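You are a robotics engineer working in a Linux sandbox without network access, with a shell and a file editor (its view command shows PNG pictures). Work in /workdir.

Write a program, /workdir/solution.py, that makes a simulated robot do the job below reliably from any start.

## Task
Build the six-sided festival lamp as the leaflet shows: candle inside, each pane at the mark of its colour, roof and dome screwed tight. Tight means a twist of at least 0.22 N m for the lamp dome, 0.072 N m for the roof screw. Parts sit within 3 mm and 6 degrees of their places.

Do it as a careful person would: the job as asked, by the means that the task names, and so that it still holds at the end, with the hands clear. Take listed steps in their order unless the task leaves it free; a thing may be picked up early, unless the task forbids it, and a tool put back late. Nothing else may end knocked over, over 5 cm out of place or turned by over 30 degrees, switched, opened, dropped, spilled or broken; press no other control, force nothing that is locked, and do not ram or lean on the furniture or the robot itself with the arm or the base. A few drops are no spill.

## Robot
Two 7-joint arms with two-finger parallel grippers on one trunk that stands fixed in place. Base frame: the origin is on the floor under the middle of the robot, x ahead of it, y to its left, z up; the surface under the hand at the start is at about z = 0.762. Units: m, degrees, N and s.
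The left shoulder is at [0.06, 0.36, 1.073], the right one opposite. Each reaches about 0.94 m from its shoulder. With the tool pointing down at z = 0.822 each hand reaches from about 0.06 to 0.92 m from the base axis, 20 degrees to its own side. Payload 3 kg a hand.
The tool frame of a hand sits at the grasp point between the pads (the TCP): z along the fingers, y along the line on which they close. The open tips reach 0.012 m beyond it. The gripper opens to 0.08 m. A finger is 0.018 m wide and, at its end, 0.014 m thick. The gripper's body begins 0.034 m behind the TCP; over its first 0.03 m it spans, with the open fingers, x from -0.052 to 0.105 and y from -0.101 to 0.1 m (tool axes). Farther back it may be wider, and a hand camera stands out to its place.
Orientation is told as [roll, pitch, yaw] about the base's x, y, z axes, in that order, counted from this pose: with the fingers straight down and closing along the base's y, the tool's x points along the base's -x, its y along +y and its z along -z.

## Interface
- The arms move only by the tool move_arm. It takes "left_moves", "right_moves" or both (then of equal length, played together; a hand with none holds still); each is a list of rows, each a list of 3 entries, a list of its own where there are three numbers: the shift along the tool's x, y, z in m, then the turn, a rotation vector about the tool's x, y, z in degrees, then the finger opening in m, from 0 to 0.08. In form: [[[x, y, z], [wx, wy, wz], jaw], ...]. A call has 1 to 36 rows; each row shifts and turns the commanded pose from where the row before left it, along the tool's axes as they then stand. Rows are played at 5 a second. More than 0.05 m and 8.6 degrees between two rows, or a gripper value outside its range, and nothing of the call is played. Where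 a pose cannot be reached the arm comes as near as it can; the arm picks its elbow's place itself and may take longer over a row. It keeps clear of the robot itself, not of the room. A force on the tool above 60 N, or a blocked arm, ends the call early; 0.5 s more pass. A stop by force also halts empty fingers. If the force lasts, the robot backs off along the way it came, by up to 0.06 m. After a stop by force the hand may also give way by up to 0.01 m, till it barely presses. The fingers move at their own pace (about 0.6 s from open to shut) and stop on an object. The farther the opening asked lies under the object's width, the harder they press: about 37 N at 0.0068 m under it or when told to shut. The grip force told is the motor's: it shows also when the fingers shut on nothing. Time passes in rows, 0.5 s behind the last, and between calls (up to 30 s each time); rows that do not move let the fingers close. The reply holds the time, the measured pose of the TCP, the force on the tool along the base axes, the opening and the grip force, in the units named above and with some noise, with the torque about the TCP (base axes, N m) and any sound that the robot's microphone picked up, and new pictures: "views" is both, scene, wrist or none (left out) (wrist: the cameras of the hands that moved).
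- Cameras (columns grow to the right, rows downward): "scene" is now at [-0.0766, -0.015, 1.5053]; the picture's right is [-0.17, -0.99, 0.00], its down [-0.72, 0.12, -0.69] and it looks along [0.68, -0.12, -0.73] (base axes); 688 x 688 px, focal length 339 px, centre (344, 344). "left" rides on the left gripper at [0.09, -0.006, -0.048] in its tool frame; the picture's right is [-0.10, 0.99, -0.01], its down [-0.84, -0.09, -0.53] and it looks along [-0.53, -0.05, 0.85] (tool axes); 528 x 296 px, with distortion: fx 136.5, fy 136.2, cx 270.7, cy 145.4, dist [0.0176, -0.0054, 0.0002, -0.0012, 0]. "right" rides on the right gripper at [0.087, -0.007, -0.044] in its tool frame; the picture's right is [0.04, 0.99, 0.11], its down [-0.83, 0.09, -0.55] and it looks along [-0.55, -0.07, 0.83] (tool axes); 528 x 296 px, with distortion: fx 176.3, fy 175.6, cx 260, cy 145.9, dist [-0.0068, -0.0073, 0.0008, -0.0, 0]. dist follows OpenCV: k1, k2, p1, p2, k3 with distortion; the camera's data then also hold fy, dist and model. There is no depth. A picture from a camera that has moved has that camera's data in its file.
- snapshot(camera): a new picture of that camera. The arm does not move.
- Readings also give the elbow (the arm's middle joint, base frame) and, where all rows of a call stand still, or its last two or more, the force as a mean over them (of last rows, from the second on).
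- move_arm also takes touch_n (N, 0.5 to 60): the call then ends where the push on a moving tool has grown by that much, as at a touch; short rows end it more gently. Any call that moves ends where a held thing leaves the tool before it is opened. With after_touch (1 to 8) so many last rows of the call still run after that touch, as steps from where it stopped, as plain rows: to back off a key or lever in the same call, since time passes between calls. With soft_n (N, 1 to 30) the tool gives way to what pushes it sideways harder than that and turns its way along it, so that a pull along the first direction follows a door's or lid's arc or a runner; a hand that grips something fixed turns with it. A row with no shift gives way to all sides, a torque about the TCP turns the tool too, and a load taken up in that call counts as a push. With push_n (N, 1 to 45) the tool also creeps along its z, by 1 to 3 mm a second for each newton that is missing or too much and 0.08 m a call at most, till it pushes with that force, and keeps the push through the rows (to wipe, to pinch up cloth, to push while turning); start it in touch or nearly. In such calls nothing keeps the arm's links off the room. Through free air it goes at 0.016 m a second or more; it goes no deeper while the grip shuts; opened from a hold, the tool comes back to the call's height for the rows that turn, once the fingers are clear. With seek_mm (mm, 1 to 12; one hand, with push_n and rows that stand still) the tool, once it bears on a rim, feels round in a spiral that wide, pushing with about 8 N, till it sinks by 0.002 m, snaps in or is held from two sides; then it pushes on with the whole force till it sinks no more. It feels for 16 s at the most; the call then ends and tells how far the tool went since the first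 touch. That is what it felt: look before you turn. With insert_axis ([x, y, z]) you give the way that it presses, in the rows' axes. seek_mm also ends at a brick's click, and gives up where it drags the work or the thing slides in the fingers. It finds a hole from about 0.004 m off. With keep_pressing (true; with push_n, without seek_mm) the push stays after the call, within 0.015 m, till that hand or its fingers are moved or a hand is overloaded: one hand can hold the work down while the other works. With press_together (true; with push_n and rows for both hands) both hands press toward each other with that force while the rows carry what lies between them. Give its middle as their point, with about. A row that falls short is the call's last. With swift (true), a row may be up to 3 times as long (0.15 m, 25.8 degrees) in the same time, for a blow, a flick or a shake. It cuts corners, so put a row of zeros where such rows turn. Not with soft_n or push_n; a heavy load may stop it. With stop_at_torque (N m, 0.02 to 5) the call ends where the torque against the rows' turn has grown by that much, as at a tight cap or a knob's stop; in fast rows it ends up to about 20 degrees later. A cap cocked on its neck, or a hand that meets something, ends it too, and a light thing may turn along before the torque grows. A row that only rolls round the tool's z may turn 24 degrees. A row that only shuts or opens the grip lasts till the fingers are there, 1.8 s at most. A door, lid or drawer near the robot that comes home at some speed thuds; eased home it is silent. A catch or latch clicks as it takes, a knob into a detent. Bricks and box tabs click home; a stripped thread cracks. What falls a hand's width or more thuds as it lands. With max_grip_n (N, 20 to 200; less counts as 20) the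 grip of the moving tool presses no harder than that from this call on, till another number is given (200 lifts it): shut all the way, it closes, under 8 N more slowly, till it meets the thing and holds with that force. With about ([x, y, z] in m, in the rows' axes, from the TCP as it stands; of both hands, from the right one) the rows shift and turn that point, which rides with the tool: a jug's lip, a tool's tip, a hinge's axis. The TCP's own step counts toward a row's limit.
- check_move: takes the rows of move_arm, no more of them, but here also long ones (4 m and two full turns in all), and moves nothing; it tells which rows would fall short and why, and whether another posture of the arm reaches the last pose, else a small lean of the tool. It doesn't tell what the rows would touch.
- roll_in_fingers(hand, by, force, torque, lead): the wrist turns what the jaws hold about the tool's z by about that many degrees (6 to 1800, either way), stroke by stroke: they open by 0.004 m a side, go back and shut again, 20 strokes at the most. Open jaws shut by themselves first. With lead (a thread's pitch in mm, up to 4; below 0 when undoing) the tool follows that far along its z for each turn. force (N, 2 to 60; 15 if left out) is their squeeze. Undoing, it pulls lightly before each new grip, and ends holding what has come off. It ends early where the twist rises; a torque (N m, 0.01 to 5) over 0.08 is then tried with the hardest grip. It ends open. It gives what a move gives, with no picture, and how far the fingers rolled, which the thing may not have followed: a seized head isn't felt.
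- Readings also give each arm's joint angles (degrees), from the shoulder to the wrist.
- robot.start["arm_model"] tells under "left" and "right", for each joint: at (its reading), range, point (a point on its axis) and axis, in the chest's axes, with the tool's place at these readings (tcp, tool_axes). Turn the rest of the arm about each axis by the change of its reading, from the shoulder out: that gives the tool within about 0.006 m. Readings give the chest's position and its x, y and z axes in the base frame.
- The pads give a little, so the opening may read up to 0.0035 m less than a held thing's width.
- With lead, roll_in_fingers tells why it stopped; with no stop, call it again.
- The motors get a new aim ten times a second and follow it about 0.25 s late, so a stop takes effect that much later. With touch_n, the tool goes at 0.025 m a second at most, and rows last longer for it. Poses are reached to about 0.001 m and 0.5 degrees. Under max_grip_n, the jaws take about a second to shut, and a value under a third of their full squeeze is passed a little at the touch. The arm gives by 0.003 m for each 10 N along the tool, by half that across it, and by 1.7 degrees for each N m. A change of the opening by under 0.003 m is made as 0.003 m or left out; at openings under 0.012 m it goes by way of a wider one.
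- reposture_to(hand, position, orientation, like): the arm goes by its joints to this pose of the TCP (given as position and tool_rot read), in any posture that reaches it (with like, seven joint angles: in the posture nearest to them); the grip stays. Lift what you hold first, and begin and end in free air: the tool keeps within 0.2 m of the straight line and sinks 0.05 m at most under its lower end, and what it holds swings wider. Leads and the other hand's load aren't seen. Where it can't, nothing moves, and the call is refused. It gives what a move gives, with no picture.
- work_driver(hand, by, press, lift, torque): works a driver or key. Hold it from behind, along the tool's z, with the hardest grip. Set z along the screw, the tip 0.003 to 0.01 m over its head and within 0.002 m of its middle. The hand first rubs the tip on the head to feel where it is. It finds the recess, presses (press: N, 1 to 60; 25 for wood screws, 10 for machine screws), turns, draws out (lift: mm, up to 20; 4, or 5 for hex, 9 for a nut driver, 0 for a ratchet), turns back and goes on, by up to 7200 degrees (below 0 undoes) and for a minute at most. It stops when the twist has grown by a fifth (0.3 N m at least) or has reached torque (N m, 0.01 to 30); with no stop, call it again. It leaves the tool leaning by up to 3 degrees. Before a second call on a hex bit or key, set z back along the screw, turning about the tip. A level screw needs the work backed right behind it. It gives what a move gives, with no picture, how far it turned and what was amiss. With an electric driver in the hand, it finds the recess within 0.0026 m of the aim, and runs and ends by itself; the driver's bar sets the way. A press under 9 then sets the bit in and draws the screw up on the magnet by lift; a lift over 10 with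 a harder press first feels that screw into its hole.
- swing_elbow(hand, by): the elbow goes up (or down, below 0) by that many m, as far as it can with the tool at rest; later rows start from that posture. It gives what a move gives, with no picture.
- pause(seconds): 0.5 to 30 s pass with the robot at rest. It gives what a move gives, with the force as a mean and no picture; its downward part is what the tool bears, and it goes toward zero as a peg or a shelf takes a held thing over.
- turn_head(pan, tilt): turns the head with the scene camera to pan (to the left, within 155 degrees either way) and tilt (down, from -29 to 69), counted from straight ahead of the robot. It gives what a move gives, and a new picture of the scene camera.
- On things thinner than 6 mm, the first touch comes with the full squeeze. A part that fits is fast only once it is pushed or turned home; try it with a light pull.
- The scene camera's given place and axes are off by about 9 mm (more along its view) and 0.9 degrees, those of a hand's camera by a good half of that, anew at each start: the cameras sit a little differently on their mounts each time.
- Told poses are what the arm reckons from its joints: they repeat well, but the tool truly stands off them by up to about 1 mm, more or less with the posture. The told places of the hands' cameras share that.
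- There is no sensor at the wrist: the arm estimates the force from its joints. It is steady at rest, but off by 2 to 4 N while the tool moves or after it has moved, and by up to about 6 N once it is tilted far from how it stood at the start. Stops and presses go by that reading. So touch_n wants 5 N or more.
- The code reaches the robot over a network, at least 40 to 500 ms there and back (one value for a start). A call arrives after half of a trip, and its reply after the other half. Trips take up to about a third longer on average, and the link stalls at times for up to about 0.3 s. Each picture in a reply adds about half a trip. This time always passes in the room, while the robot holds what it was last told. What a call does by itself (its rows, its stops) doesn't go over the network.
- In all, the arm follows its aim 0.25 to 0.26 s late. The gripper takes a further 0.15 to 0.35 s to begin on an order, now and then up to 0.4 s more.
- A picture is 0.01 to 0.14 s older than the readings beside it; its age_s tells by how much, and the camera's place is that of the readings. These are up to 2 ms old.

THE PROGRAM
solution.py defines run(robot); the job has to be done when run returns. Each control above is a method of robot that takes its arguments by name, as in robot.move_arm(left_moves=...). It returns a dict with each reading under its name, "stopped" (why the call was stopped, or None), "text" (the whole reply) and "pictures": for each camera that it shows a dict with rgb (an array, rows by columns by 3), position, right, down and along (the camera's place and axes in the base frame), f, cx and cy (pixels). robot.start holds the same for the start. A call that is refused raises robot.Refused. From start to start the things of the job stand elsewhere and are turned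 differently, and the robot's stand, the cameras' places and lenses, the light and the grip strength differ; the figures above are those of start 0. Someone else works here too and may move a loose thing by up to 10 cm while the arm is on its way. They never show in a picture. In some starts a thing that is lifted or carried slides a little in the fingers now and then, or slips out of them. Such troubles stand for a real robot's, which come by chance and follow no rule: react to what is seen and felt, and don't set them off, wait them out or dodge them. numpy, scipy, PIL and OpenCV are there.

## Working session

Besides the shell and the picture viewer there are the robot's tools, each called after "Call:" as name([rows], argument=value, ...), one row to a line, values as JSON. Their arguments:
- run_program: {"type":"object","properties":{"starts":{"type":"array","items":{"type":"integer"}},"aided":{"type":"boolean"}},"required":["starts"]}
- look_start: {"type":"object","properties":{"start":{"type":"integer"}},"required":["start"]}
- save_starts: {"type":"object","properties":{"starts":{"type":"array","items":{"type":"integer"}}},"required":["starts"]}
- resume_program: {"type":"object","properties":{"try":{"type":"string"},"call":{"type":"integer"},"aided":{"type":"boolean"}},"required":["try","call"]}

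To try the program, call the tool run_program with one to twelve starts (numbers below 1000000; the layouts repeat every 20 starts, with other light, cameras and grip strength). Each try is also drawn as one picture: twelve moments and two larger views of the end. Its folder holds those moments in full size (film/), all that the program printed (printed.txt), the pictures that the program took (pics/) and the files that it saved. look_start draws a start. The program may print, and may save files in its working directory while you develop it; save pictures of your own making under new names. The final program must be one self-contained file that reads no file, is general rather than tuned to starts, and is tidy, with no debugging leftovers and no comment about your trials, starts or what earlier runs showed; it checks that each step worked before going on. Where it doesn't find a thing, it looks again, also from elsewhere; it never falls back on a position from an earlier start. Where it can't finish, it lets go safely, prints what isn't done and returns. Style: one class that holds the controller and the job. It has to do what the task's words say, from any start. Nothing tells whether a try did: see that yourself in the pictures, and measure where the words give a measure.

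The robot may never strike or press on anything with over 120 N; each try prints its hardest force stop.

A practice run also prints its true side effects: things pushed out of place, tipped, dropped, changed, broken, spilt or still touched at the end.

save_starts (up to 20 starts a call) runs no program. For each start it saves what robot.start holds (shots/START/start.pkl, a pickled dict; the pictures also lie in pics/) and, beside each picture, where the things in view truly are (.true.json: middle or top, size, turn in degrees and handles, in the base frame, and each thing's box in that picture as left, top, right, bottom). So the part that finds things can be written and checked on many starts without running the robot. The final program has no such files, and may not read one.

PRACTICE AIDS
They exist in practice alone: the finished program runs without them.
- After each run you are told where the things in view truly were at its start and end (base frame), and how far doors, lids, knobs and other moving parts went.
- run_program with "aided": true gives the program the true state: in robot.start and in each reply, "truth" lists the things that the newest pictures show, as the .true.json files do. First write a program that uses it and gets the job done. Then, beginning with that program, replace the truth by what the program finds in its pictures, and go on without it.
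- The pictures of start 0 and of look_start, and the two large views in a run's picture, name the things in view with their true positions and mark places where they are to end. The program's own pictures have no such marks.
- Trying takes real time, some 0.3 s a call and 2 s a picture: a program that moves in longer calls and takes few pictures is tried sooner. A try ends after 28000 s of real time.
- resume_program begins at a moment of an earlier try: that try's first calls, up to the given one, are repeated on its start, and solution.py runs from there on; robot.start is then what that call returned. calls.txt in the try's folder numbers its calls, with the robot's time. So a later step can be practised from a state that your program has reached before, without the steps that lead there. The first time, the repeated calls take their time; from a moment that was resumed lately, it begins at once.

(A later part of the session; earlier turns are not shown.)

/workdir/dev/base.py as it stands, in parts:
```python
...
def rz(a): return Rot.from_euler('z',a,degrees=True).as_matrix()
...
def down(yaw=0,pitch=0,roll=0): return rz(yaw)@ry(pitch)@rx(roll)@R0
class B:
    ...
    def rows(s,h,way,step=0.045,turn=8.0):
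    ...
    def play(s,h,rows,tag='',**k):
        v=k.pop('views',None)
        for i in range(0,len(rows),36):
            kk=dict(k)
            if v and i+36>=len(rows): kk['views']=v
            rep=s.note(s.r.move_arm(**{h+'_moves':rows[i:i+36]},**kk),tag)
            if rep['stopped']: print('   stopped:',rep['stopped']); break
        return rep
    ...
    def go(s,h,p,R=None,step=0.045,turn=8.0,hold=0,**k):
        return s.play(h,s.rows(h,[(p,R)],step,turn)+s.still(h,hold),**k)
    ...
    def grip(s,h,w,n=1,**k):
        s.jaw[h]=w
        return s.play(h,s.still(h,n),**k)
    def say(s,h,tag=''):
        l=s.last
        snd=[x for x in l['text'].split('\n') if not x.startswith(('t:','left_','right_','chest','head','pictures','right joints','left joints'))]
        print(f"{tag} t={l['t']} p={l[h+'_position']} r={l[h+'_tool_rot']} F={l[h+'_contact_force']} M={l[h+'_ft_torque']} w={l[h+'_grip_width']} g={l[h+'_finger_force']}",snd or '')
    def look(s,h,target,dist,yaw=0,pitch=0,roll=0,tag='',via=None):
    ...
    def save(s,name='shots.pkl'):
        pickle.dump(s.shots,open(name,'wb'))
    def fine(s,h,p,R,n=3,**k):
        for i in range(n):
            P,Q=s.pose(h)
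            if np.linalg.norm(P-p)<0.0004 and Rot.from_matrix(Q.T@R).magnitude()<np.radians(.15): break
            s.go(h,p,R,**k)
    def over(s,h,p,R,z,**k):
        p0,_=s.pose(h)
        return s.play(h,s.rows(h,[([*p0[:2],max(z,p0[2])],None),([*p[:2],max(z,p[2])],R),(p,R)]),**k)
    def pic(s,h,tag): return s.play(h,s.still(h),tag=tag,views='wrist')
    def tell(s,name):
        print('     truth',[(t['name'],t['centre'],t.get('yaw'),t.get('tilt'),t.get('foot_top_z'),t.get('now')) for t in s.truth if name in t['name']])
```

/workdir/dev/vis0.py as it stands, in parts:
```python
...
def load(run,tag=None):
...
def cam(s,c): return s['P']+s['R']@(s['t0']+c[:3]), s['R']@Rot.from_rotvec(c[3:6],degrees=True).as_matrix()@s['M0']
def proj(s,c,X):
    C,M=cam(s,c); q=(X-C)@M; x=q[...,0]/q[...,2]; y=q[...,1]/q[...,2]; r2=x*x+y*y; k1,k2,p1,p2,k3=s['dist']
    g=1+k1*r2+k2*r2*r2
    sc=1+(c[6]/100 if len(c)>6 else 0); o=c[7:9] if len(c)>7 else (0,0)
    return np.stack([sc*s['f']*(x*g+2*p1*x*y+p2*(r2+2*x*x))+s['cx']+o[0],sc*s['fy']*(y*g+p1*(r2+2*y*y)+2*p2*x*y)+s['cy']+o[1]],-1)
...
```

Call:
run_program(starts=[14], aided=true)

```text
start 14: the program ran to its end; ended at 219 s after 151 calls; force stops 0; side effects: mosaic pane4 is still touched; picture: runs/005_start14/film.png
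truly, at the start (base frame, m): red mosaic pane middle [0.57, 0.097, 0.842], turned 170.0 degrees; blue mosaic pane middle [0.574, 0.216, 0.842], turned 17.0 degrees; yellow mosaic pane middle [0.494, 0.098, 0.842], turned -1.0 degrees; red mosaic pane middle [0.39, 0.103, 0.842], turned 15.0 degrees; blue mosaic pane middle [0.484, 0.219, 0.842], turned 167.0 degrees; yellow mosaic pane middle [0.404, 0.225, 0.842], turned 168.0 degrees; battery candle middle [0.402, -0.202, 0.838], turned 104.0 degrees; lamp roof middle [0.375, -0.369, 0.808], turned 145.0 degrees; roof screw middle [0.345, -0.196, 0.805], turned 113.0 degrees; roof screw middle [0.344, -0.226, 0.805], turned 66.0 degrees; lamp dome middle [0.532, -0.292, 0.825], turned 41.0 degrees; electric cross screwdriver middle [0.547, -0.409, 0.949], turned -92.0 degrees; way bar (green end pushed in: it drives in; red: o middle [0.542, -0.408, 0.898], slid to 0.005 (shut -0.005, open 0.005); electric cross screwdriver shaft middle [0.548, -0.408, 0.845], turned to -0.0 degrees (shut 0.0, open 360.0); tool block middle [0.548, -0.408, 0.825], turned -92.0 degrees; lamp frame middle [0.494, -0.071, 0.851], turned -92.0 degrees
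truly, at the end (base frame, m): red mosaic pane middle [0.544, -0.078, 0.858], turned 83.0 degrees; blue mosaic pane middle [0.521, -0.026, 0.858], turned -37.0 degrees; yellow mosaic pane middle [0.457, 0.185, 0.804], turned -42.0 degrees; red mosaic pane middle [0.43, -0.064, 0.858], turned -97.0 degrees; blue mosaic pane middle [0.452, -0.117, 0.858], turned 143.0 degrees; yellow mosaic pane middle [0.524, -0.12, 0.964], turned -152.0 degrees; battery candle middle [0.451, 0.0, 0.825], turned 34.0 degrees; lamp roof middle [0.375, -0.369, 0.808], turned 145.0 degrees; roof screw middle [0.345, -0.196, 0.805], turned 113.0 degrees; roof screw middle [0.344, -0.226, 0.805], turned 66.0 degrees; lamp dome middle [0.532, -0.291, 0.825], turned 41.0 degrees; electric cross screwdriver middle [0.547, -0.409, 0.949], turned -92.0 degrees; lamp frame middle [0.487, -0.071, 0.851], turned -97.0 degrees; way bar (green end pushed in: it drives in; red: o middle [0.542, -0.409, 0.898], slid to 0.005 (shut -0.005, open 0.005); lamp board middle [0.474, -0.07, 0.794], turned -92.0 degrees; electric cross screwdriver shaft middle [0.548, -0.408, 0.845], turned to -0.0 degrees (shut 0.0, open 360.0)
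truly, parts that move: way bar (green end pushed in: it drives in; red: o slides from -5 (shut) to 5 (open) mm: 5 at the start, 5 to 5 on the way, 5 at the end; electric cross screwdriver shaft turns from 0 (shut) to 360 (open) degrees: -0 at the start, -0 to -0 on the way, -0 at the end
] w=0.0041 g=44.0 
     truth [('yellow mosaic pane', [0.457, 0.185, 0.804], -42.0, 82, [0.79, 0.817], None), ('yellow mosaic pane', [0.523, -0.12, 0.968], -152.0, 0, [0.916, 1.02], None)]
   stopped: stopped in row 7 (left hand): the force on the tool changed by as much as was asked; the commanded pose now lies on the row's line, as far along as the tool got
in1 t=202.3 p=[0.5217, -0.1212, 1.0063] r=[0.0, -0.2, 28.0] F=[-0.7, -0.3, 1.9] M=[0.05, -0.03, 0.02] w=0.0041 g=43.7 ["stopped in row 7 (left hand): the force on the tool changed by as much as was asked; the commanded pose now lies on the row's line, as far along as the tool got"]
   stopped: stopped in row 6 (left hand): the force on the tool changed by as much as was asked; the commanded pose now lies on the row's line, as far along as the tool got
retry 0.0007 t=206.4 p=[0.521, -0.122, 1.0061] r=[0.0, -0.2, 28.0] F=[0.5, 0.6, 1.7] M=[-0.04, -0.06, 0.01] w=0.0041 g=43.5 ["stopped in row 6 (left hand): the force on the tool changed by as much as was asked; the commanded pose now lies on the row's line, as far along as the tool got"]
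   stopped: stopped in row 5 (left hand): the force on the tool changed by as much as was asked; the commanded pose now lies on the row's line, as far along as the tool got
retry -0.0007 t=210.4 p=[0.5221, -0.1212, 1.0062] r=[0.0, -0.2, 28.0] F=[0.2, 0.1, 0.9] M=[0.02, 0.0, 0.02] w=0.0041 g=44.0 ["stopped in row 5 (left hand): the force on the tool changed by as much as was asked; the commanded pose now lies on the row's line, as far along as the tool got"]
   stopped: stopped in row 6 (left hand): the force on the tool changed by as much as was asked; the commanded pose now lies on the row's line, as far along as the tool got
retry 0.0014 t=214.6 p=[0.5205, -0.1222, 1.0062] r=[-0.1, -0.3, 27.9] F=[-0.7, -1.8, 1.3] M=[0.21, -0.07, 0.0] w=0.0041 g=44.5 ["stopped in row 6 (left hand): the force on the tool changed by as much as was asked; the commanded pose now lies on the row's line, as far along as the tool got"]
   stopped: stopped in row 7 (left hand): the force on the tool changed by as much as was asked; the commanded pose now lies on the row's line, as far along as the tool got
retry -0.0014 t=219.1 p=[0.5231, -0.1205, 1.0061] r=[-0.1, -0.1, 28.0] F=[-0.7, 0.3, 1.1] M=[0.0, -0.16, -0.03] w=0.0041 g=43.7 ["stopped in row 7 (left hand): the force on the tool changed by as much as was asked; the commanded pose now lies on the row's line, as far along as the tool got"]
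```

```bash
cd /workdir && grep -v -e '^left_' -e '^right_' -e '^chest' -e '   stopped' runs/005_start14/printed.txt | sed 's/\["stopped in row \([0-9]*\).*/STOP\1/; s/ mosaic pane//g; s/, None//g' | cut -c1-230 | head -64
```

```text
at candle t=7.6 p=[0.403, -0.2015, 0.8644] r=[0.0, 0.1, 54.9] F=[0.3, 0.5, 0.0] M=[0.11, -0.12, 0.0] w=0.0598 g=0.1 
gripped t=9.3 p=[0.4029, -0.2015, 0.8643] r=[0.2, -0.3, 55.0] F=[0.3, -0.2, 0.9] M=[0.13, -0.12, 0.09] w=0.0371 g=44.0 
t: 9.3
right joints allow a turn about the tool's z of: [150.0, -180.0]
head pan, tilt: [-10.1, 50.8]
over t=11.8 p=[0.4939, -0.0705, 1.0095] r=[-0.2, -0.1, 28.0] F=[-0.6, -0.1, -1.3] M=[0.12, -0.14, 0.03] w=0.0371 g=43.8 
     truth [('battery candle', [0.493, -0.071, 0.983], 77.0, 1, [0.935, 1.032])]
down t=19.3 p=[0.4949, -0.0707, 0.8804] r=[0.1, 0.4, 28.0] F=[-0.8, -0.1, -0.3] M=[0.14, -0.03, 0.06] w=0.0371 g=43.9 STOP13
open t=20.5 p=[0.4949, -0.0708, 0.8805] r=[0.5, 0.1, 28.0] F=[-0.6, -2.1, 1.0] M=[0.43, -0.14, 0.0] w=0.0547 g=0.0 
up t=21.7 p=[0.494, -0.0699, 1.0097] r=[0.6, 0.0, 28.0] F=[0.1, 0.2, -0.7] M=[0.25, -0.21, 0.09] w=0.0547 g=0.0 
     truth [('battery candle', [0.494, -0.071, 0.854], 77.0, 0, [0.806, 0.902])]
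at pane t=33.5 p=[0.57, 0.0978, 0.8834] r=[0.1, 0.0, -10.2] F=[-0.6, 0.1, 1.0] M=[0.0, -0.07, -0.06] w=0.0218 g=0.0 
gripped t=34.7 p=[0.5701, 0.0978, 0.8834] r=[0.1, 0.0, -10.2] F=[-0.8, 0.2, 1.1] M=[0.01, -0.09, -0.06] w=0.0041 g=43.8 
over [ 0.5516 -0.0727  0.79  ] t=40.4 p=[0.5517, -0.0726, 1.0098] r=[0.0, 0.0, -91.9] F=[-0.9, 0.6, -1.0] M=[-0.05, -0.06, -0.03] w=0.0041 g=44.0 
     truth [('red', [0.552, -0.072, 0.968], 88.0, 0, [0.916, 1.02]), ('red', [0.39, 0.103, 0.842], 15.0, 0, [0.79, 0.894]), ('way bar (green end pushed in: it drives in; red: o', [0.542, -0.408, 0.898], 0.005)]
in1 t=42.5 p=[0.5519, -0.0726, 1.0052] r=[0.0, 0.0, -91.9] F=[-0.2, 0.4, -0.2] M=[0.02, -0.02, -0.07] w=0.0041 g=44.0 STOP7
retry 0.0007 t=46.9 p=[0.5522, -0.0724, 1.0053] r=[0.0, 0.0, -91.9] F=[0.5, 0.9, 0.0] M=[-0.09, 0.05, 0.0] w=0.0041 g=43.5 STOP6
retry -0.0007 t=50.3 p=[0.5516, -0.0732, 0.995] r=[-0.1, 0.0, -92.4] F=[0.0, -0.2, 0.6] M=[0.0, 0.11, 0.05] w=0.0041 g=43.7 
in2 t=54.5 p=[0.5515, -0.0728, 0.9083] r=[-0.1, 0.0, -91.9] F=[-1.0, -0.5, -0.6] M=[0.07, -0.15, -0.02] w=0.0041 g=43.8 
in3 t=57.1 p=[0.5515, -0.0739, 0.8993] r=[-0.1, 0.0, -91.9] F=[-2.0, 0.8, 0.8] M=[-0.16, -0.24, 0.03] w=0.0041 g=43.8 STOP10
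     truth [('red', [0.552, -0.073, 0.858], 88.0, 0, [0.806, 0.91]), ('red', [0.39, 0.103, 0.842], 15.0, 0, [0.79, 0.894]), ('way bar (green end pushed in: it drives in; red: o', [0.542, -0.409, 0.898], 0.005)]
at pane t=67.5 p=[0.3895, 0.103, 0.8834] r=[0.0, -0.1, 14.9] F=[0.3, -0.2, 0.3] M=[0.02, 0.13, 0.0] w=0.0221 g=0.1 
gripped t=68.7 p=[0.3899, 0.1034, 0.8835] r=[0.0, -0.1, 15.4] F=[0.8, 0.6, 0.5] M=[-0.06, 0.16, -0.03] w=0.0041 g=44.3 
over [ 0.4374 -0.0687  0.79  ] t=76.3 p=[0.4372, -0.0686, 1.0097] r=[-0.1, -0.1, -91.9] F=[0.6, 0.0, -0.1] M=[-0.05, -0.02, -0.06] w=0.0041 g=43.8 
     truth [('red', [0.552, -0.073, 0.858], 88.0, 0, [0.806, 0.91]), ('red', [0.438, -0.068, 0.968], -92.0, 0, [0.916, 1.02])]
in1 t=78.2 p=[0.4375, -0.0688, 1.0057] r=[-0.1, -0.1, -91.9] F=[-0.7, 0.4, 0.8] M=[-0.08, -0.11, -0.04] w=0.0041 g=44.4 STOP6
retry 0.0007 t=82.5 p=[0.4374, -0.0687, 1.0056] r=[-0.1, 0.0, -91.9] F=[-0.8, 0.4, 0.7] M=[-0.01, -0.22, 0.06] w=0.0041 g=43.8 STOP7
retry -0.0007 t=87.4 p=[0.4371, -0.0695, 0.995] r=[-0.1, -0.1, -91.9] F=[-0.2, -0.1, -0.4] M=[0.08, -0.02, 0.03] w=0.0041 g=44.0 
in2 t=91.6 p=[0.4371, -0.0699, 0.909] r=[-0.1, -0.1, -92.4] F=[-1.0, 0.5, 0.9] M=[-0.06, -0.06, 0.07] w=0.0041 g=44.2 
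in3 t=94.5 p=[0.4371, -0.0694, 0.8999] r=[-0.1, -0.1, -92.4] F=[-0.7, 0.7, 0.4] M=[0.01, -0.07, 0.05] w=0.0041 g=43.9 STOP11
     truth [('red', [0.552, -0.073, 0.858], 88.0, 0, [0.806, 0.91]), ('red', [0.437, -0.069, 0.858], -92.0, 0, [0.806, 0.91]), ('way bar (green end pushed in: it drives in; red: o', [0.542, -0.409, 0.898], 0.005)]
at pane t=105.1 p=[0.5742, 0.2155, 0.8841] r=[-0.2, 0.1, 17.0] F=[-0.9, 0.7, 0.8] M=[0.0, -0.05, 0.03] w=0.0221 g=0.0 
gripped t=106.5 p=[0.5744, 0.2154, 0.8843] r=[-0.2, 0.1, 17.0] F=[-0.4, 0.7, 0.8] M=[-0.03, 0.0, 0.01] w=0.0041 g=43.9 
over [ 0.5248 -0.0223  0.79  ] t=112.9 p=[0.5246, -0.0229, 1.0095] r=[0.1, 0.2, -32.3] F=[-0.3, 0.7, 1.3] M=[-0.03, -0.01, -0.03] w=0.0041 g=44.4 
     truth [('blue', [0.525, -0.022, 0.967], -32.0, 0, [0.915, 1.019]), ('blue', [0.484, 0.219, 0.842], 167.0, 0, [0.79, 0.894])]
in1 t=115.6 p=[0.525, -0.0222, 0.9945] r=[-0.2, -0.2, -31.9] F=[-0.2, -0.5, 0.7] M=[0.01, 0.02, 0.01] w=0.0041 g=44.0 
in2 t=119.8 p=[0.5248, -0.0224, 0.9083] r=[-0.1, -0.2, -32.0] F=[-1.1, -1.8, -0.1] M=[-0.01, -0.01, -0.01] w=0.0041 g=43.6 
in3 t=122.5 p=[0.5252, -0.0227, 0.9002] r=[-0.1, -0.2, -31.9] F=[-0.3, -1.2, 0.6] M=[-0.01, 0.04, -0.07] w=0.0041 g=44.3 STOP10
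     truth [('blue', [0.525, -0.022, 0.858], -32.0, 0, [0.806, 0.91]), ('blue', [0.484, 0.219, 0.842], 167.0, 0, [0.79, 0.894])]
at pane t=131.5 p=[0.4839, 0.2188, 0.8846] r=[0.4, -0.1, -13.4] F=[1.5, 0.0, 2.2] M=[-0.02, 0.2, 0.01] w=0.0221 g=0.0 
gripped t=132.7 p=[0.4839, 0.2189, 0.8844] r=[0.4, -0.1, -13.4] F=[1.8, -0.1, 2.3] M=[-0.01, 0.25, 0.01] w=0.0041 g=44.0 
over [ 0.4642 -0.1191  0.79  ] t=139.2 p=[0.4636, -0.1193, 1.0098] r=[0.3, 0.1, -32.3] F=[-0.9, 1.2, -0.4] M=[-0.15, -0.06, 0.0] w=0.0041 g=44.2 
     truth [('blue', [0.525, -0.022, 0.858], -32.0, 0, [0.806, 0.91]), ('blue', [0.464, -0.119, 0.967], 148.0, 0, [0.915, 1.02])]
in1 t=141.9 p=[0.4641, -0.1193, 0.9951] r=[-0.2, -0.1, -31.8] F=[-0.2, 0.3, 1.0] M=[0.03, -0.04, 0.03] w=0.0041 g=44.4 
in2 t=146.1 p=[0.4645, -0.1195, 0.9081] r=[0.1, 0.1, -31.9] F=[-0.7, -0.1, 1.7] M=[-0.06, 0.05, 0.02] w=0.0041 g=44.5 
in3 t=148.8 p=[0.4645, -0.1199, 0.9003] r=[0.1, -0.1, -31.9] F=[-0.6, -1.8, 0.7] M=[0.11, -0.09, 0.05] w=0.0041 g=43.7 STOP10
     truth [('blue', [0.525, -0.022, 0.858], -32.0, 0, [0.806, 0.91]), ('blue', [0.465, -0.119, 0.858], 148.0, 0, [0.806, 0.91])]
at pane t=157.8 p=[0.4933, 0.0978, 0.8839] r=[0.3, 0.4, -1.1] F=[0.5, 0.8, 1.4] M=[-0.16, 0.07, -0.01] w=0.0221 g=0.1 
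gripped t=159.2 p=[0.4934, 0.0979, 0.884] r=[0.3, 0.4, -1.1] F=[0.2, 1.1, 0.9] M=[-0.16, 0.04, 0.01] w=0.0041 g=44.0 
over [ 0.4677 -0.0202  0.79  ] t=164.8 p=[0.4674, -0.0203, 1.0104] r=[0.3, 0.2, 27.7] F=[-0.1, -0.4, -0.3] M=[0.09, -0.02, 0.04] w=0.0041 g=44.3 
     truth [('yellow', [0.468, -0.02, 0.968], 28.0, 0, [0.916, 1.02]), ('yellow', [0.404, 0.225, 0.842], 168.0, 0, [0.79, 0.894])]
in1 t=166.7 p=[0.4679, -0.0204, 1.0058] r=[-0.1, 0.1, 27.7] F=[-0.1, 1.0, 1.3] M=[0.0, -0.13, -0.05] w=0.0041 g=43.8 STOP6
retry 0.0007 t=171.0 p=[0.467, -0.0206, 1.0055] r=[-0.3, -0.4, 28.2] F=[-0.2, 0.5, 0.7] M=[0.0, -0.09, -0.08] w=0.0041 g=43.7 STOP6
retry -0.0007 t=175.2 p=[0.4689, -0.0203, 1.0055] r=[-0.2, -0.4, 28.2] F=[-0.1, 0.3, 0.7] M=[0.01, 0.05, 0.07] w=0.0041 g=43.9 STOP6
retry 0.0014 t=180.2 p=[0.4667, -0.0208, 0.9956] r=[0.2, 0.1, 28.2] F=[-0.7, -0.5, 0.1] M=[-0.01, -0.04, 0.05] w=0.0041 g=43.8 
in2 t=181.3 p=[0.4665, -0.0208, 0.9936] r=[0.2, 0.0, 27.9] F=[-1.4, 0.5, 1.2] M=[-0.12, -0.12, 0.04] w=0.0041 g=44.0 STOP3
in3 t=182.8 p=[0.4662, -0.0209, 0.9935] r=[0.0, -0.1, 27.8] F=[-1.7, -0.3, 0.9] M=[-0.05, -0.11, 0.04] w=0.0041 g=43.9 STOP4
     truth [('yellow', [0.463, -0.023, 0.948], 28.0, 7, [0.894, 1.003]), ('yellow', [0.404, 0.225, 0.842], 168.0, 0, [0.79, 0.894])]
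at pane t=192.1 p=[0.4032, 0.2251, 0.8841] r=[0.1, 0.1, -12.2] F=[-0.2, 1.3, -0.2] M=[-0.02, -0.04, -0.03] w=0.0221 g=0.1 
gripped t=193.3 p=[0.4033, 0.225, 0.884] r=[0.1, 0.1, -12.2] F=[-0.3, 1.1, -0.2] M=[-0.03, -0.04, -0.03] w=0.0041 g=44.3 
over [ 0.5213 -0.1212  0.79  ] t=200.2 p=[0.5218, -0.1207, 1.0104] r=[0.1, 0.0, 28.0] F=[0.5, -1.0, 0.6] M=[-0.02, 0.07, 0.01] w=0.0041 g=44.0 
     truth [('yellow', [0.457, 0.185, 0.804], -42.0, 82, [0.79, 0.817]), ('yellow', [0.523, -0.12, 0.968], -152.0, 0, [0.916, 1.02])]
in1 t=202.3 p=[0.5217, -0.1212, 1.0063] r=[0.0, -0.2, 28.0] F=[-0.7, -0.3, 1.9] M=[0.05, -0.03, 0.02] w=0.0041 g=43.7 STOP7
retry 0.0007 t=206.4 p=[0.521, -0.122, 1.0061] r=[0.0, -0.2, 28.0] F=[0.5, 0.6, 1.7] M=[-0.04, -0.06, 0.01] w=0.0041 g=43.5 STOP6
```

View /workdir/runs/005_start14/film.png

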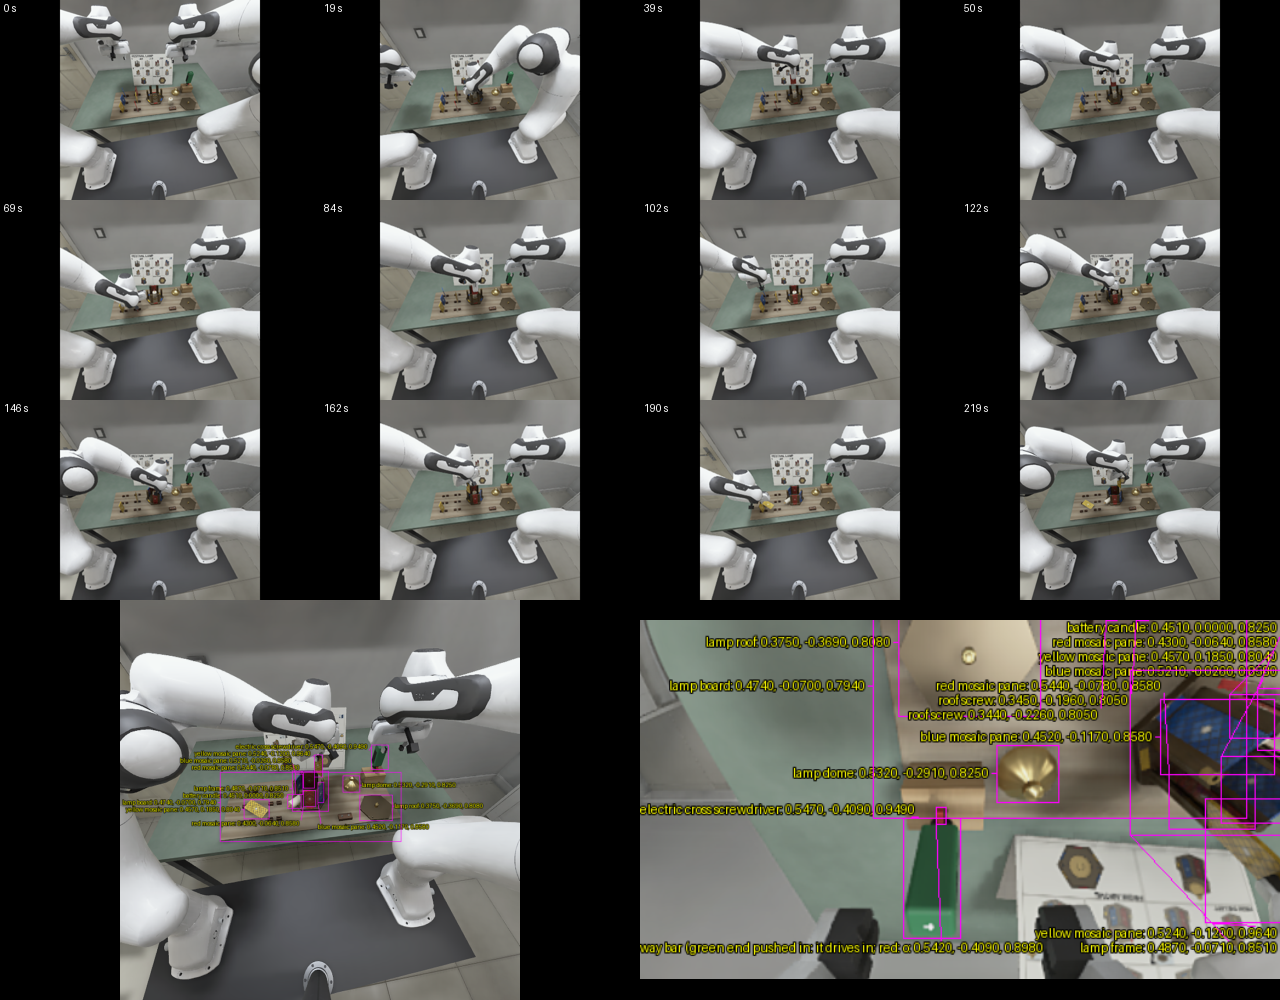

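```bash
cd /workdir
cat > dev/m2.py <<'E'
from vis0 import *
S=[s for s in load('004_start14') if s['tag']!='start']; p,c,g=pickle.load(open('../tmp/cal14.pkl','rb'))
K=[13,15,16,18,19,20,21,22,23]
def px(x,y):
    k=int(y//532)*3+int(x//612); return S[K[k]],np.array([x%612/1.8+100-.22,y%532/1.8-.22])
def tri(*pts):
    o=least_squares(lambda X:np.concatenate([proj(px(*q)[0],c,X)-px(*q)[1] for q in pts]),[450,-330,800]); print(o.x-[0,0,p[2]],abs(o.fun).max().round(2)); return o.x
def onaxis(A,q):
    s,u=px(*q); C,_=cam(s,c); d=np.r_[A[:2]-C[:2],0]; d/=np.linalg.norm(d); e=np.array([-d[1],d[0],0])
    o=least_squares(lambda v:proj(s,c,np.r_[A[:2],p[2]+v[1]]+v[0]*e)-u,[0,20]); return o.x.round(1).tolist()
a=tri((385,122),(1096,366),(1706,326)); b=tri((214,384),(750,428),(1333,324)); A=(a+b)/2; print(A,np.linalg.norm(a-b))
print('collar',[onaxis(A,q) for q in[(1499,326),(1542,326),(1497,373),(1546,373),(1511,400),(1534,400),(883,441),(932,441)]])
D=tri((229,860),(826,778)); D=np.array([532.3,-291.6,0])
print('dome',[onaxis(D,q) for q in[(732,650),(931,650),(795,725),(857,725),(791,748),(860,748),(826,778),(780,716),(880,722)]])
E=tri((1513,865),(291,1349),(910,1494))
print('driver',[onaxis(E,q) for q in[(1507,1253),(1521,1253),(1508,1288),(1524,1288),(1488,1312),(1545,1312),(1585,1318),(1585,1335),(1474,1320),(1501,1251),(1526,1251)]])
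tri((1519,652),(298,1256),(960,1312))
E
cd dev && python3 m2.py; grep -n -A3 '164\.' ../runs/005_start14/calls.txt
```

```text
[ 320.24 -331.74   10.37] 0.36
[ 429.09 -407.15   10.05] 0.42
[ 374.66 -369.44  800.15] 132.4238454500347
collar [[-7.8, 10.3], [7.5, 10.5], [-8.2, 26.9], [8.2, 27.0], [-3.5, 35.6], [4.0, 35.6], [-7.8, 26.1], [8.6, 25.9]]
[ 538.93 -291.92   65.66] 0.37
dome [[-43.8, 10.6], [46.6, -12.6], [-12.9, 46.5], [11.7, 42.1], [-13.1, 57.8], [13.5, 53.7], [1.3, 69.6], [-19.2, 43.0], [21.4, 38.8]]
[ 546.69 -408.54  225.72] 0.2
driver [[-4.6, 70.2], [2.4, 70.5], [-4.5, 88.8], [3.3, 89.0], [-14.3, 100.7], [12.9, 101.5], [31.8, 105.0], [31.2, 113.3], [-21.1, 104.4], [-7.6, 69.1], [4.9, 69.5]]
[ 517.45 -407.3   104.67] 1.03
104:104 164.0 s move_arm
105:105 164.8 s move_arm
106-106 166.7 s move_arm
107-107 167.5 s move_arm
108-108 168.3 s move_arm
```

```bash
cd /workdir && python3 - <<'E'
s=open('dev/base.py').read()
s=s.replace("if rep['stopped']: print('   stopped:',rep['stopped']); break","if rep['stopped']: break")
s=s.replace("""g={l[h+'_finger_force']}",snd or '')""","""g={l[h+'_finger_force']}".replace(', ',' '),' | '.join(snd).replace("the force on the tool changed by as much as was asked; the commanded pose now lies on the row's line, as far along as the tool got",'TOUCH'))""")
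s=s.replace("""[(t['name'],t['centre'],t.get('yaw'),t.get('tilt'),t.get('foot_top_z'),t.get('now')) for t in s.truth if name in t['name']])""","""' '.join(f"{t['name'][:22]}{t['centre']} y{t.get('yaw',t.get('now'))} t{t.get('tilt')} {t.get('foot_top_z')};".replace(', ',' ') for t in s.truth if any(n in t['name'] for n in name.split(','))))""")
open('dev/base.py','w').write(s)
E
cat > dev/e4.py <<'E'
def run(robot):
    b=B(robot); T=list(b.truth)
    F=np.array([.4945,-.0707,.790]); fy=-2.05; z0=F[2]; Z=lambda p,z:np.r_[p[:2],z0+z]
    def insert(h,side,yaw,toward):
        s=F+rz(side+fy)@[.05716,0,0]; R=down(yaw+fy); e=rz(side+fy)@[0,toward,0]
        ax=np.cross([0,0,1],e)
        def pose(off,depth,th):
            Q=Rot.from_rotvec(ax*th,degrees=True).as_matrix()
            corner=Z(s,.122-depth)+e*(.0255+off)
            return corner+Q@(-e*.0255+[0,0,.094]),Q@R
        b.go(h,*pose(-.0025,-.005,8)); b.fine(h,*pose(-.0025,-.005,8)); b.say(h,'tilted')
        b.go(h,*pose(-.0025,.004,8),step=.003,touch_n=6); b.say(h,'corner in')
        b.go(h,*pose(.001,.004,8),step=.001,touch_n=6,views='wrist'); b.say(h,'leaning'); b.tell('yellow,frame')
        b.play(h,b.rows(h,[pose(.001,.004,t) for t in (6,4,2,0)]),touch_n=8,views='wrist'); b.say(h,'righted'); b.tell('yellow,frame')
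        b.play(h,b.rows(h,[pose(0,.008,0),pose(0,.02,0)],step=.002),touch_n=8); b.say(h,'past ledge')
        b.go(h,*pose(0,.098,0),step=.005,touch_n=8); b.say(h,'down')
        b.go(h,*pose(0,.11,0),step=.002,touch_n=8); b.say(h,'home')
        assert b.pose(h)[0][2]<z0+.113
        b.grip(h,0.022); b.go(h,Z(s,.17),views='wrist',tag='pane_in'); b.tell('yellow,frame')
    try:
        h='left'
        insert(h,120,30,-1)
        R=down(-12); c=np.array([.404,.225])
        b.over(h,Z(c,.135),R,z0+.16); b.fine(h,Z(c,.125),R); b.go(h,Z(c,.094),R,step=.01); b.grip(h,0.0)
        b.over(h,Z(F+rz(300)@[.057,0,0],.235),down(30),z0+.235)
        insert(h,300,30,1)
        b.over(h,[0.45,0.4,z0+0.3],down(0),z0+.25)
        h='right'; b.jaw[h]=.04
        c=np.array([.3747,-.3694]); ry_=145.3; R=down(ry_-90)
        b.over(h,Z(c,.08),R,z0+.27,views='wrist',tag='roof'); b.say(h,'over roof'); b.fine(h,Z(c,.06),R); b.go(h,Z(c,.0245),R,step=.005,touch_n=8); b.say(h,'at roof')
        b.grip(h,0.0,max_grip_n=200,views='wrist',tag='roof_held'); b.say(h,'gripped'); b.tell('lamp roof')
        b.go(h,Z(c,.17),step=.02,views='wrist',tag='roof_held'); b.say(h,'lifted'); b.tell('lamp roof')
        R=down(fy)
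        b.go(h,Z(F,.17),R,step=.03); b.fine(h,Z(F,.155),R); b.pic(h,'roof_held'); b.say(h,'over frame'); b.tell('lamp roof,frame')
        b.go(h,Z(F,.13),R,step=.0015,touch_n=8,views='wrist'); b.say(h,'roof down'); b.tell('lamp roof,frame')
        b.grip(h,.04); b.go(h,Z(F,.22),views='wrist',tag='roof_on');  b.tell('lamp roof,frame')
        b.go(h,Z(F,.2),down(90),views='wrist',tag='roof_on')
        b.go(h,Z(F,.17),down(90),views='wrist',tag='roof_on')
    finally: b.save()
E
cat dev/base.py dev/e4.py > solution.py
```

```text
(no output)
```

Call:
resume_program(try="005_start14", call=105, aided=true)

```text
start 14: the program crashed; ended at 177 s after 10 calls; force stops 0; side effects: mosaic pane1 is still touched; picture: runs/006_start14/film.png
truly, at the start (base frame, m): red mosaic pane middle [0.57, 0.097, 0.842], turned 170.0 degrees; blue mosaic pane middle [0.574, 0.216, 0.842], turned 17.0 degrees; yellow mosaic pane middle [0.494, 0.098, 0.842], turned -1.0 degrees; red mosaic pane middle [0.39, 0.103, 0.842], turned 15.0 degrees; blue mosaic pane middle [0.484, 0.219, 0.842], turned 167.0 degrees; yellow mosaic pane middle [0.404, 0.225, 0.842], turned 168.0 degrees; battery candle middle [0.402, -0.202, 0.838], turned 104.0 degrees; lamp roof middle [0.375, -0.369, 0.808], turned 145.0 degrees; roof screw middle [0.345, -0.196, 0.805], turned 113.0 degrees; roof screw middle [0.344, -0.226, 0.805], turned 66.0 degrees; lamp dome middle [0.532, -0.292, 0.825], turned 41.0 degrees; electric cross screwdriver middle [0.547, -0.409, 0.949], turned -92.0 degrees; way bar (green end pushed in: it drives in; red: o middle [0.542, -0.408, 0.898], slid to 0.005 (shut -0.005, open 0.005); electric cross screwdriver shaft middle [0.548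, -0.408, 0.845], turned to -0.0 degrees (shut 0.0, open 360.0); tool block middle [0.548, -0.408, 0.825], turned -92.0 degrees; lamp frame middle [0.494, -0.071, 0.851], turned -92.0 degrees
truly, at the end (base frame, m): red mosaic pane middle [0.552, -0.073, 0.858], turned 88.0 degrees; blue mosaic pane middle [0.525, -0.022, 0.858], turned -32.0 degrees; yellow mosaic pane middle [0.469, -0.02, 0.952], turned 28.0 degrees; red mosaic pane middle [0.438, -0.068, 0.858], turned -92.0 degrees; blue mosaic pane middle [0.465, -0.119, 0.858], turned 148.0 degrees; yellow mosaic pane middle [0.404, 0.225, 0.842], turned 168.0 degrees; battery candle middle [0.494, -0.071, 0.854], turned 77.0 degrees; lamp roof middle [0.375, -0.369, 0.808], turned 145.0 degrees; roof screw middle [0.345, -0.196, 0.805], turned 113.0 degrees; roof screw middle [0.344, -0.226, 0.805], turned 66.0 degrees; lamp dome middle [0.532, -0.291, 0.825], turned 41.0 degrees; lamp frame middle [0.495, -0.071, 0.851], turned -92.0 degrees; electric cross screwdriver middle [0.547, -0.409, 0.949], turned -92.0 degrees; lamp board middle [0.474, -0.07, 0.794], turned -92.0 degrees; way bar (green end pushed in: it drives in; red: o middle [0.542, -0.409, 0.898], slid to 0.005 (shut -0.005, open 0.005); tool block middle [0.548, -0.408, 0.825], turned -92.0 degrees
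truly, parts that move: way bar (green end pushed in: it drives in; red: o slides from -5 (shut) to 5 (open) mm: 5 at the start, 5 to 5 on the way, 5 at the end; electric cross screwdriver shaft turns from 0 (shut) to 360 (open) degrees: -0 at the start, -0 to -0 on the way, -0 at the end
tilted t=168.2 p=[0.4772 -0.0152 1.0132] r=[-0.2 8.1 28.0] F=[-0.6 0.9 1.1] M=[-0.14 -0.16 0.05] w=0.0041 g=44.0 
corner in t=169.3 p=[0.4777 -0.0152 1.0053] r=[0.1 8.4 27.5] F=[-1.1 0.0 -0.4] M=[-0.04 -0.15 -0.06] w=0.0041 g=44.4 
leaning t=170.7 p=[0.4785 -0.0144 1.0042] r=[0.1 8.2 28.0] F=[-2.9 -1.1 0.5] M=[-0.19 0.18 -0.04] w=0.0041 g=43.7 
     truth yellow mosaic pane[0.474 -0.017 0.962] y28.0 t8 [0.907 1.017]; yellow mosaic pane[0.404 0.225 0.842] y168.0 t0 [0.79 0.894]; lamp frame[0.494 -0.071 0.851] y-92.0 t0 [0.79 0.912];
righted t=172.2 p=[0.4685 -0.0189 1.0016] r=[-0.3 0.1 27.9] F=[-3.2 -1.1 0.6] M=[-0.17 0.08 -0.02] w=0.0041 g=43.7 
     truth yellow mosaic pane[0.469 -0.019 0.96] y28.0 t1 [0.907 1.012]; yellow mosaic pane[0.404 0.225 0.842] y168.0 t0 [0.79 0.894]; lamp frame[0.495 -0.071 0.851] y-92.0 t0 [0.79 0.912];
past ledge t=174.5 p=[0.4684 -0.0206 0.9942] r=[0.3 -0.6 28.1] F=[-1.3 -0.1 0.2] M=[0.08 -0.06 0.06] w=0.0041 g=43.7 stopped in row 9 (left hand): TOUCH
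down t=175.6 p=[0.4682 -0.0203 0.9941] r=[0.3 -0.6 28.1] F=[-0.7 0.4 0.0] M=[0.03 -0.11 0.02] w=0.0041 g=44.0 stopped in row 2 (left hand): TOUCH
home t=176.9 p=[0.4683 -0.0204 0.9942] r=[0.3 -0.6 28.1] F=[-1.4 0.2 1.1] M=[0.1 -0.06 -0.01] w=0.0041 g=44.7 stopped in row 3 (left hand): TOUCH
Traceback (most recent call last):
  File "solution.py", line 101, in run
    insert(h,120,30,-1)
    ~~~~~~^^^^^^^^^^^^^
  File "solution.py", line 97, in insert
    assert b.pose(h)[0][2]<z0+.113
           ^^^^^^^^^^^^^^^^^^^^^^^
AssertionError
```

```bash
cd /workdir && sed -i 's/insert(h,120,30,-1)/b.grip(h,0.0,max_grip_n=200); insert(h,120,30,1)/' dev/e4.py && cat dev/base.py dev/e4.py > solution.py
```

```text
(no output)
```

Call:
resume_program(try="005_start14", call=105, aided=true)

```text
start 14: the program crashed; ended at 178 s after 11 calls; force stops 0; side effects: mosaic pane1 is still touched; picture: runs/007_start14/film.png
truly, at the start (base frame, m): red mosaic pane middle [0.57, 0.097, 0.842], turned 170.0 degrees; blue mosaic pane middle [0.574, 0.216, 0.842], turned 17.0 degrees; yellow mosaic pane middle [0.494, 0.098, 0.842], turned -1.0 degrees; red mosaic pane middle [0.39, 0.103, 0.842], turned 15.0 degrees; blue mosaic pane middle [0.484, 0.219, 0.842], turned 167.0 degrees; yellow mosaic pane middle [0.404, 0.225, 0.842], turned 168.0 degrees; battery candle middle [0.402, -0.202, 0.838], turned 104.0 degrees; lamp roof middle [0.375, -0.369, 0.808], turned 145.0 degrees; roof screw middle [0.345, -0.196, 0.805], turned 113.0 degrees; roof screw middle [0.344, -0.226, 0.805], turned 66.0 degrees; lamp dome middle [0.532, -0.292, 0.825], turned 41.0 degrees; electric cross screwdriver middle [0.547, -0.409, 0.949], turned -92.0 degrees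; way bar (green end pushed in: it drives in; red: o middle [0.542, -0.408, 0.898], slid to 0.005 (shut -0.005, open 0.005); electric cross screwdriver shaft middle [0.548, -0.408, 0.845], turned to -0.0 degrees (shut 0.0, open 360.0); tool block middle [0.548, -0.408, 0.825], turned -92.0 degrees; lamp frame middle [0.494, -0.071, 0.851], turned -92.0 degrees
truly, at the end (base frame, m): red mosaic pane middle [0.552, -0.073, 0.858], turned 88.0 degrees; blue mosaic pane middle [0.525, -0.022, 0.858], turned -32.0 degrees; yellow mosaic pane middle [0.47, -0.02, 0.963], turned 28.0 degrees; red mosaic pane middle [0.437, -0.069, 0.858], turned -92.0 degrees; blue mosaic pane middle [0.465, -0.119, 0.858], turned 148.0 degrees; yellow mosaic pane middle [0.404, 0.225, 0.842], turned 168.0 degrees; battery candle middle [0.494, -0.071, 0.854], turned 77.0 degrees; lamp roof middle [0.375, -0.369, 0.808], turned 145.0 degrees; roof screw middle [0.345, -0.196, 0.805], turned 113.0 degrees; roof screw middle [0.344, -0.226, 0.805], turned 66.0 degrees; lamp dome middle [0.532, -0.291, 0.825], turned 41.0 degrees; electric cross screwdriver middle [0.547, -0.409, 0.949], turned -92.0 degrees; lamp frame middle [0.494, -0.071, 0.851], turned -92.0 degrees; lamp board middle [0.474, -0.07, 0.794], turned -92.0 degrees; way bar (green end pushed in: it drives in; red: o middle [0.542, -0.409, 0.898], slid to 0.005 (shut -0.005, open 0.005); tool block middle [0.548, -0.408, 0.825], turned -92.0 degrees
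truly, parts that move: way bar (green end pushed in: it drives in; red: o slides from -5 (shut) to 5 (open) mm: 5 at the start, 5 to 5 on the way, 5 at the end; electric cross screwdriver shaft turns from 0 (shut) to 360 (open) degrees: -0 at the start, -0 to -0 on the way, -0 at the end
tilted t=169.0 p=[0.4576 -0.0252 1.0141] r=[0.1 -8.1 27.8] F=[-1.1 1.1 1.4] M=[0.02 -0.15 -0.14] w=0.0041 g=44.6 
corner in t=170.4 p=[0.4586 -0.0257 1.0039] r=[0.0 -7.7 28.2] F=[0.3 0.7 0.2] M=[0.06 0.02 -0.03] w=0.0041 g=43.6 
leaning t=171.8 p=[0.4547 -0.0273 1.0048] r=[0.0 -7.7 28.2] F=[-0.4 -0.3 -0.2] M=[0.15 -0.08 0.03] w=0.0041 g=43.7 
     truth yellow mosaic pane[0.461 -0.024 0.963] y28.0 t8 [0.908 1.018]; yellow mosaic pane[0.404 0.225 0.842] y168.0 t0 [0.79 0.894]; lamp frame[0.494 -0.071 0.851] y-92.0 t0 [0.79 0.912];
righted t=173.6 p=[0.4681 -0.0204 1.0054] r=[-0.3 -0.7 27.6] F=[0.4 0.4 1.3] M=[-0.02 -0.04 -0.04] w=0.0041 g=44.8 stopped in row 4 (left hand): TOUCH
     truth yellow mosaic pane[0.47 -0.02 0.963] y28.0 t1 [0.911 1.016]; yellow mosaic pane[0.404 0.225 0.842] y168.0 t0 [0.79 0.894]; lamp frame[0.494 -0.071 0.851] y-92.0 t0 [0.79 0.912];
past ledge t=175.2 p=[0.4678 -0.0208 1.0054] r=[-0.1 -0.6 27.9] F=[0.0 1.5 2.1] M=[-0.18 0.01 0.01] w=0.0041 g=44.0 stopped in row 5 (left hand): TOUCH
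down t=176.3 p=[0.4674 -0.0208 1.0055] r=[0.2 -0.3 27.9] F=[-1.0 -0.7 1.2] M=[0.03 -0.12 -0.08] w=0.0041 g=44.3 stopped in row 2 (left hand): TOUCH
home t=177.6 p=[0.468 -0.0213 1.0054] r=[0.2 -0.4 27.8] F=[0.7 0.2 2.0] M=[-0.06 0.11 -0.09] w=0.0041 g=44.1 stopped in row 4 (left hand): TOUCH
Traceback (most recent call last):
  File "solution.py", line 101, in run
    b.grip(h,0.0,max_grip_n=200); insert(h,120,30,1)
                                  ~~~~~~^^^^^^^^^^^^
  File "solution.py", line 97, in insert
    assert b.pose(h)[0][2]<z0+.113
           ^^^^^^^^^^^^^^^^^^^^^^^
AssertionError
```

```bash
cd /workdir && python3 - <<'E'
s=open('dev/e4.py').read()
a=s.index("        b.go(h,*pose(-.0025,-.005,8))"); e=s.index("        b.go(h,*pose(0,.098,0)")
s=s[:a]+'''        def corner(tag):
            P,Q=b.pose(h); c=P+Q@R.T@(e*.0255-[0,0,.094])-Z(s,.122); b.say(h,f'{tag} off={1000*(c@e)-25.5:.1f} n={1000*(c@ax):.1f} d={-1000*c[2]:.1f}')
        b.go(h,*pose(-.0025,-.005,7)); b.fine(h,*pose(-.0025,-.005,7)); corner('tilted')
        b.go(h,*pose(-.0025,.003,7),step=.003,touch_n=6); corner('corner in')
        b.go(h,*pose(.0015,.003,7),step=.001,touch_n=6); corner('leaning')
        P,Q=b.pose(h); b.go(h,P-[0,0,.0055],step=.001,touch_n=8); corner('both in')
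        b.play(h,b.rows(h,[pose(0,.0085,t) for t in (5,3,1,0)]),touch_n=8,views='wrist'); corner('righted'); b.tell('yellow,frame')
        b.play(h,b.rows(h,[pose(0,.02,0)],step=.002),touch_n=8); corner('past ledge')
'''+s[e:]
open('dev/e4.py','w').write(s)
E
cat dev/base.py dev/e4.py > solution.py
```

```text
(no output)
```

Call:
resume_program(try="005_start14", call=105, aided=true)

```text
start 14: the program crashed; ended at 179 s after 12 calls; force stops 0; side effects: mosaic pane1 is still touched; picture: runs/008_start14/film.png
truly, at the start (base frame, m): red mosaic pane middle [0.57, 0.097, 0.842], turned 170.0 degrees; blue mosaic pane middle [0.574, 0.216, 0.842], turned 17.0 degrees; yellow mosaic pane middle [0.494, 0.098, 0.842], turned -1.0 degrees; red mosaic pane middle [0.39, 0.103, 0.842], turned 15.0 degrees; blue mosaic pane middle [0.484, 0.219, 0.842], turned 167.0 degrees; yellow mosaic pane middle [0.404, 0.225, 0.842], turned 168.0 degrees; battery candle middle [0.402, -0.202, 0.838], turned 104.0 degrees; lamp roof middle [0.375, -0.369, 0.808], turned 145.0 degrees; roof screw middle [0.345, -0.196, 0.805], turned 113.0 degrees; roof screw middle [0.344, -0.226, 0.805], turned 66.0 degrees; lamp dome middle [0.532, -0.292, 0.825], turned 41.0 degrees; electric cross screwdriver middle [0.547, -0.409, 0.949], turned -92.0 degrees; way bar (green end pushed in: it drives in; red: o middle [0.542, -0.408, 0.898], slid to 0.005 (shut -0.005, open 0.005); electric cross screwdriver shaft middle [0.548, -0.408, 0.845], turned to -0.0 degrees (shut 0.0, open 360.0); tool block middle [0.548, -0.408, 0.825], turned -92.0 degrees; lamp frame middle [0.494, -0.071, 0.851], turned -92.0 degrees
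truly, at the end (base frame, m): red mosaic pane middle [0.552, -0.073, 0.858], turned 88.0 degrees; blue mosaic pane middle [0.525, -0.022, 0.858], turned -32.0 degrees; yellow mosaic pane middle [0.468, -0.02, 0.952], turned 28.0 degrees; red mosaic pane middle [0.438, -0.069, 0.858], turned -92.0 degrees; blue mosaic pane middle [0.465, -0.119, 0.858], turned 148.0 degrees; yellow mosaic pane middle [0.404, 0.225, 0.842], turned 168.0 degrees; battery candle middle [0.494, -0.071, 0.854], turned 77.0 degrees; lamp roof middle [0.375, -0.369, 0.808], turned 145.0 degrees; roof screw middle [0.345, -0.196, 0.805], turned 113.0 degrees; lamp dome middle [0.532, -0.291, 0.825], turned 41.0 degrees; lamp frame middle [0.495, -0.071, 0.851], turned -92.0 degrees; electric cross screwdriver middle [0.547, -0.409, 0.949], turned -92.0 degrees; lamp board middle [0.474, -0.07, 0.794], turned -92.0 degrees; way bar (green end pushed in: it drives in; red: o middle [0.542, -0.409, 0.898], slid to 0.005 (shut -0.005, open 0.005); tool block middle [0.548, -0.408, 0.825], turned -92.0 degrees; festival lamp leaflet middle [0.798, -0.095, 0.92], turned -98.0 degrees
truly, parts that move: way bar (green end pushed in: it drives in; red: o slides from -5 (shut) to 5 (open) mm: 5 at the start, 5 to 5 on the way, 5 at the end; electric cross screwdriver shaft turns from 0 (shut) to 360 (open) degrees: -0 at the start, -0 to -0 on the way, -0 at the end
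tilted off=-2.6 n=-0.1 d=-4.8 t=168.8 p=[0.4597 -0.0244 1.0132] r=[0.0 -7.0 27.8] F=[-0.9 1.5 0.0] M=[-0.12 -0.16 -0.01] w=0.0041 g=44.4 
corner in off=-1.9 n=0.6 d=2.7 t=170.0 p=[0.4593 -0.0252 1.0057] r=[-0.1 -7.0 27.8] F=[-0.5 -0.5 -0.9] M=[0.01 -0.12 0.05] w=0.0041 g=44.3 
leaning off=2.5 n=-0.5 d=3.2 t=171.4 p=[0.4557 -0.0263 1.0051] r=[0.2 -6.6 28.3] F=[-0.4 -0.3 -1.1] M=[0.04 -0.16 -0.02] w=0.0041 g=44.0 
both in off=1.7 n=-0.3 d=8.5 t=173.2 p=[0.4563 -0.0262 0.9998] r=[0.2 -6.7 28.3] F=[0.5 -0.1 2.6] M=[0.07 -0.06 0.03] w=0.0041 g=43.6 
righted off=0.7 n=0.2 d=8.4 t=174.6 p=[0.468 -0.0206 0.9974] r=[0.1 0.5 27.7] F=[-3.7 -1.1 -1.0] M=[-0.08 0.17 0.02] w=0.0041 g=43.7 
     truth yellow mosaic pane[0.469 -0.02 0.955] y28.0 t0 [0.903 1.008]; yellow mosaic pane[0.404 0.225 0.842] y168.0 t0 [0.79 0.894]; lamp frame[0.494 -0.071 0.851] y-92.0 t0 [0.79 0.912];
past ledge off=0.7 n=-0.3 d=12.3 t=176.3 p=[0.4668 -0.0206 0.9938] r=[0.1 -0.2 27.8] F=[-1.5 -2.0 0.1] M=[0.08 -0.01 0.03] w=0.0041 g=44.1 stopped in row 5 (left hand): TOUCH
down t=177.4 p=[0.4671 -0.0205 0.9939] r=[0.1 0.0 27.8] F=[-0.9 -0.5 0.8] M=[0.01 0.16 -0.03] w=0.0041 g=43.8 stopped in row 2 (left hand): TOUCH
home t=178.7 p=[0.4671 -0.0207 0.9939] r=[0.0 -0.1 27.8] F=[-1.8 -0.5 -0.5] M=[0.0 -0.1 -0.07] w=0.0041 g=43.6 stopped in row 4 (left hand): TOUCH
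Traceback (most recent call last):
  File "solution.py", line 104, in run
    b.grip(h,0.0,max_grip_n=200); insert(h,120,30,1)
                                  ~~~~~~^^^^^^^^^^^^
  File "solution.py", line 100, in insert
    assert b.pose(h)[0][2]<z0+.113
           ^^^^^^^^^^^^^^^^^^^^^^^
AssertionError
```

```bash
cd /workdir && python3 - <<'E'
s=open('dev/e4.py').read()
s=s.replace("d={-1000*c[2]:.1f}')","d={-1000*c[2]:.1f}'); return c@e-.0255")
s=s.replace("corner('both in')","off=corner('both in')")
s=s.replace("pose(0,.0085,t)","pose(off,.0085,t)").replace("pose(0,.02,0)],step=.002),touch_n=8); corner('past ledge')","pose(off+.0005,.02,0)],step=.002),touch_n=8); off=corner('past ledge')-.0003")
s=s.replace("pose(0,.098,0)","pose(off,.098,0)").replace("pose(0,.11,0)","pose(off,.11,0)")
open('dev/e4.py','w').write(s)
E
cat dev/base.py dev/e4.py > solution.py
```

```text
(no output)
```

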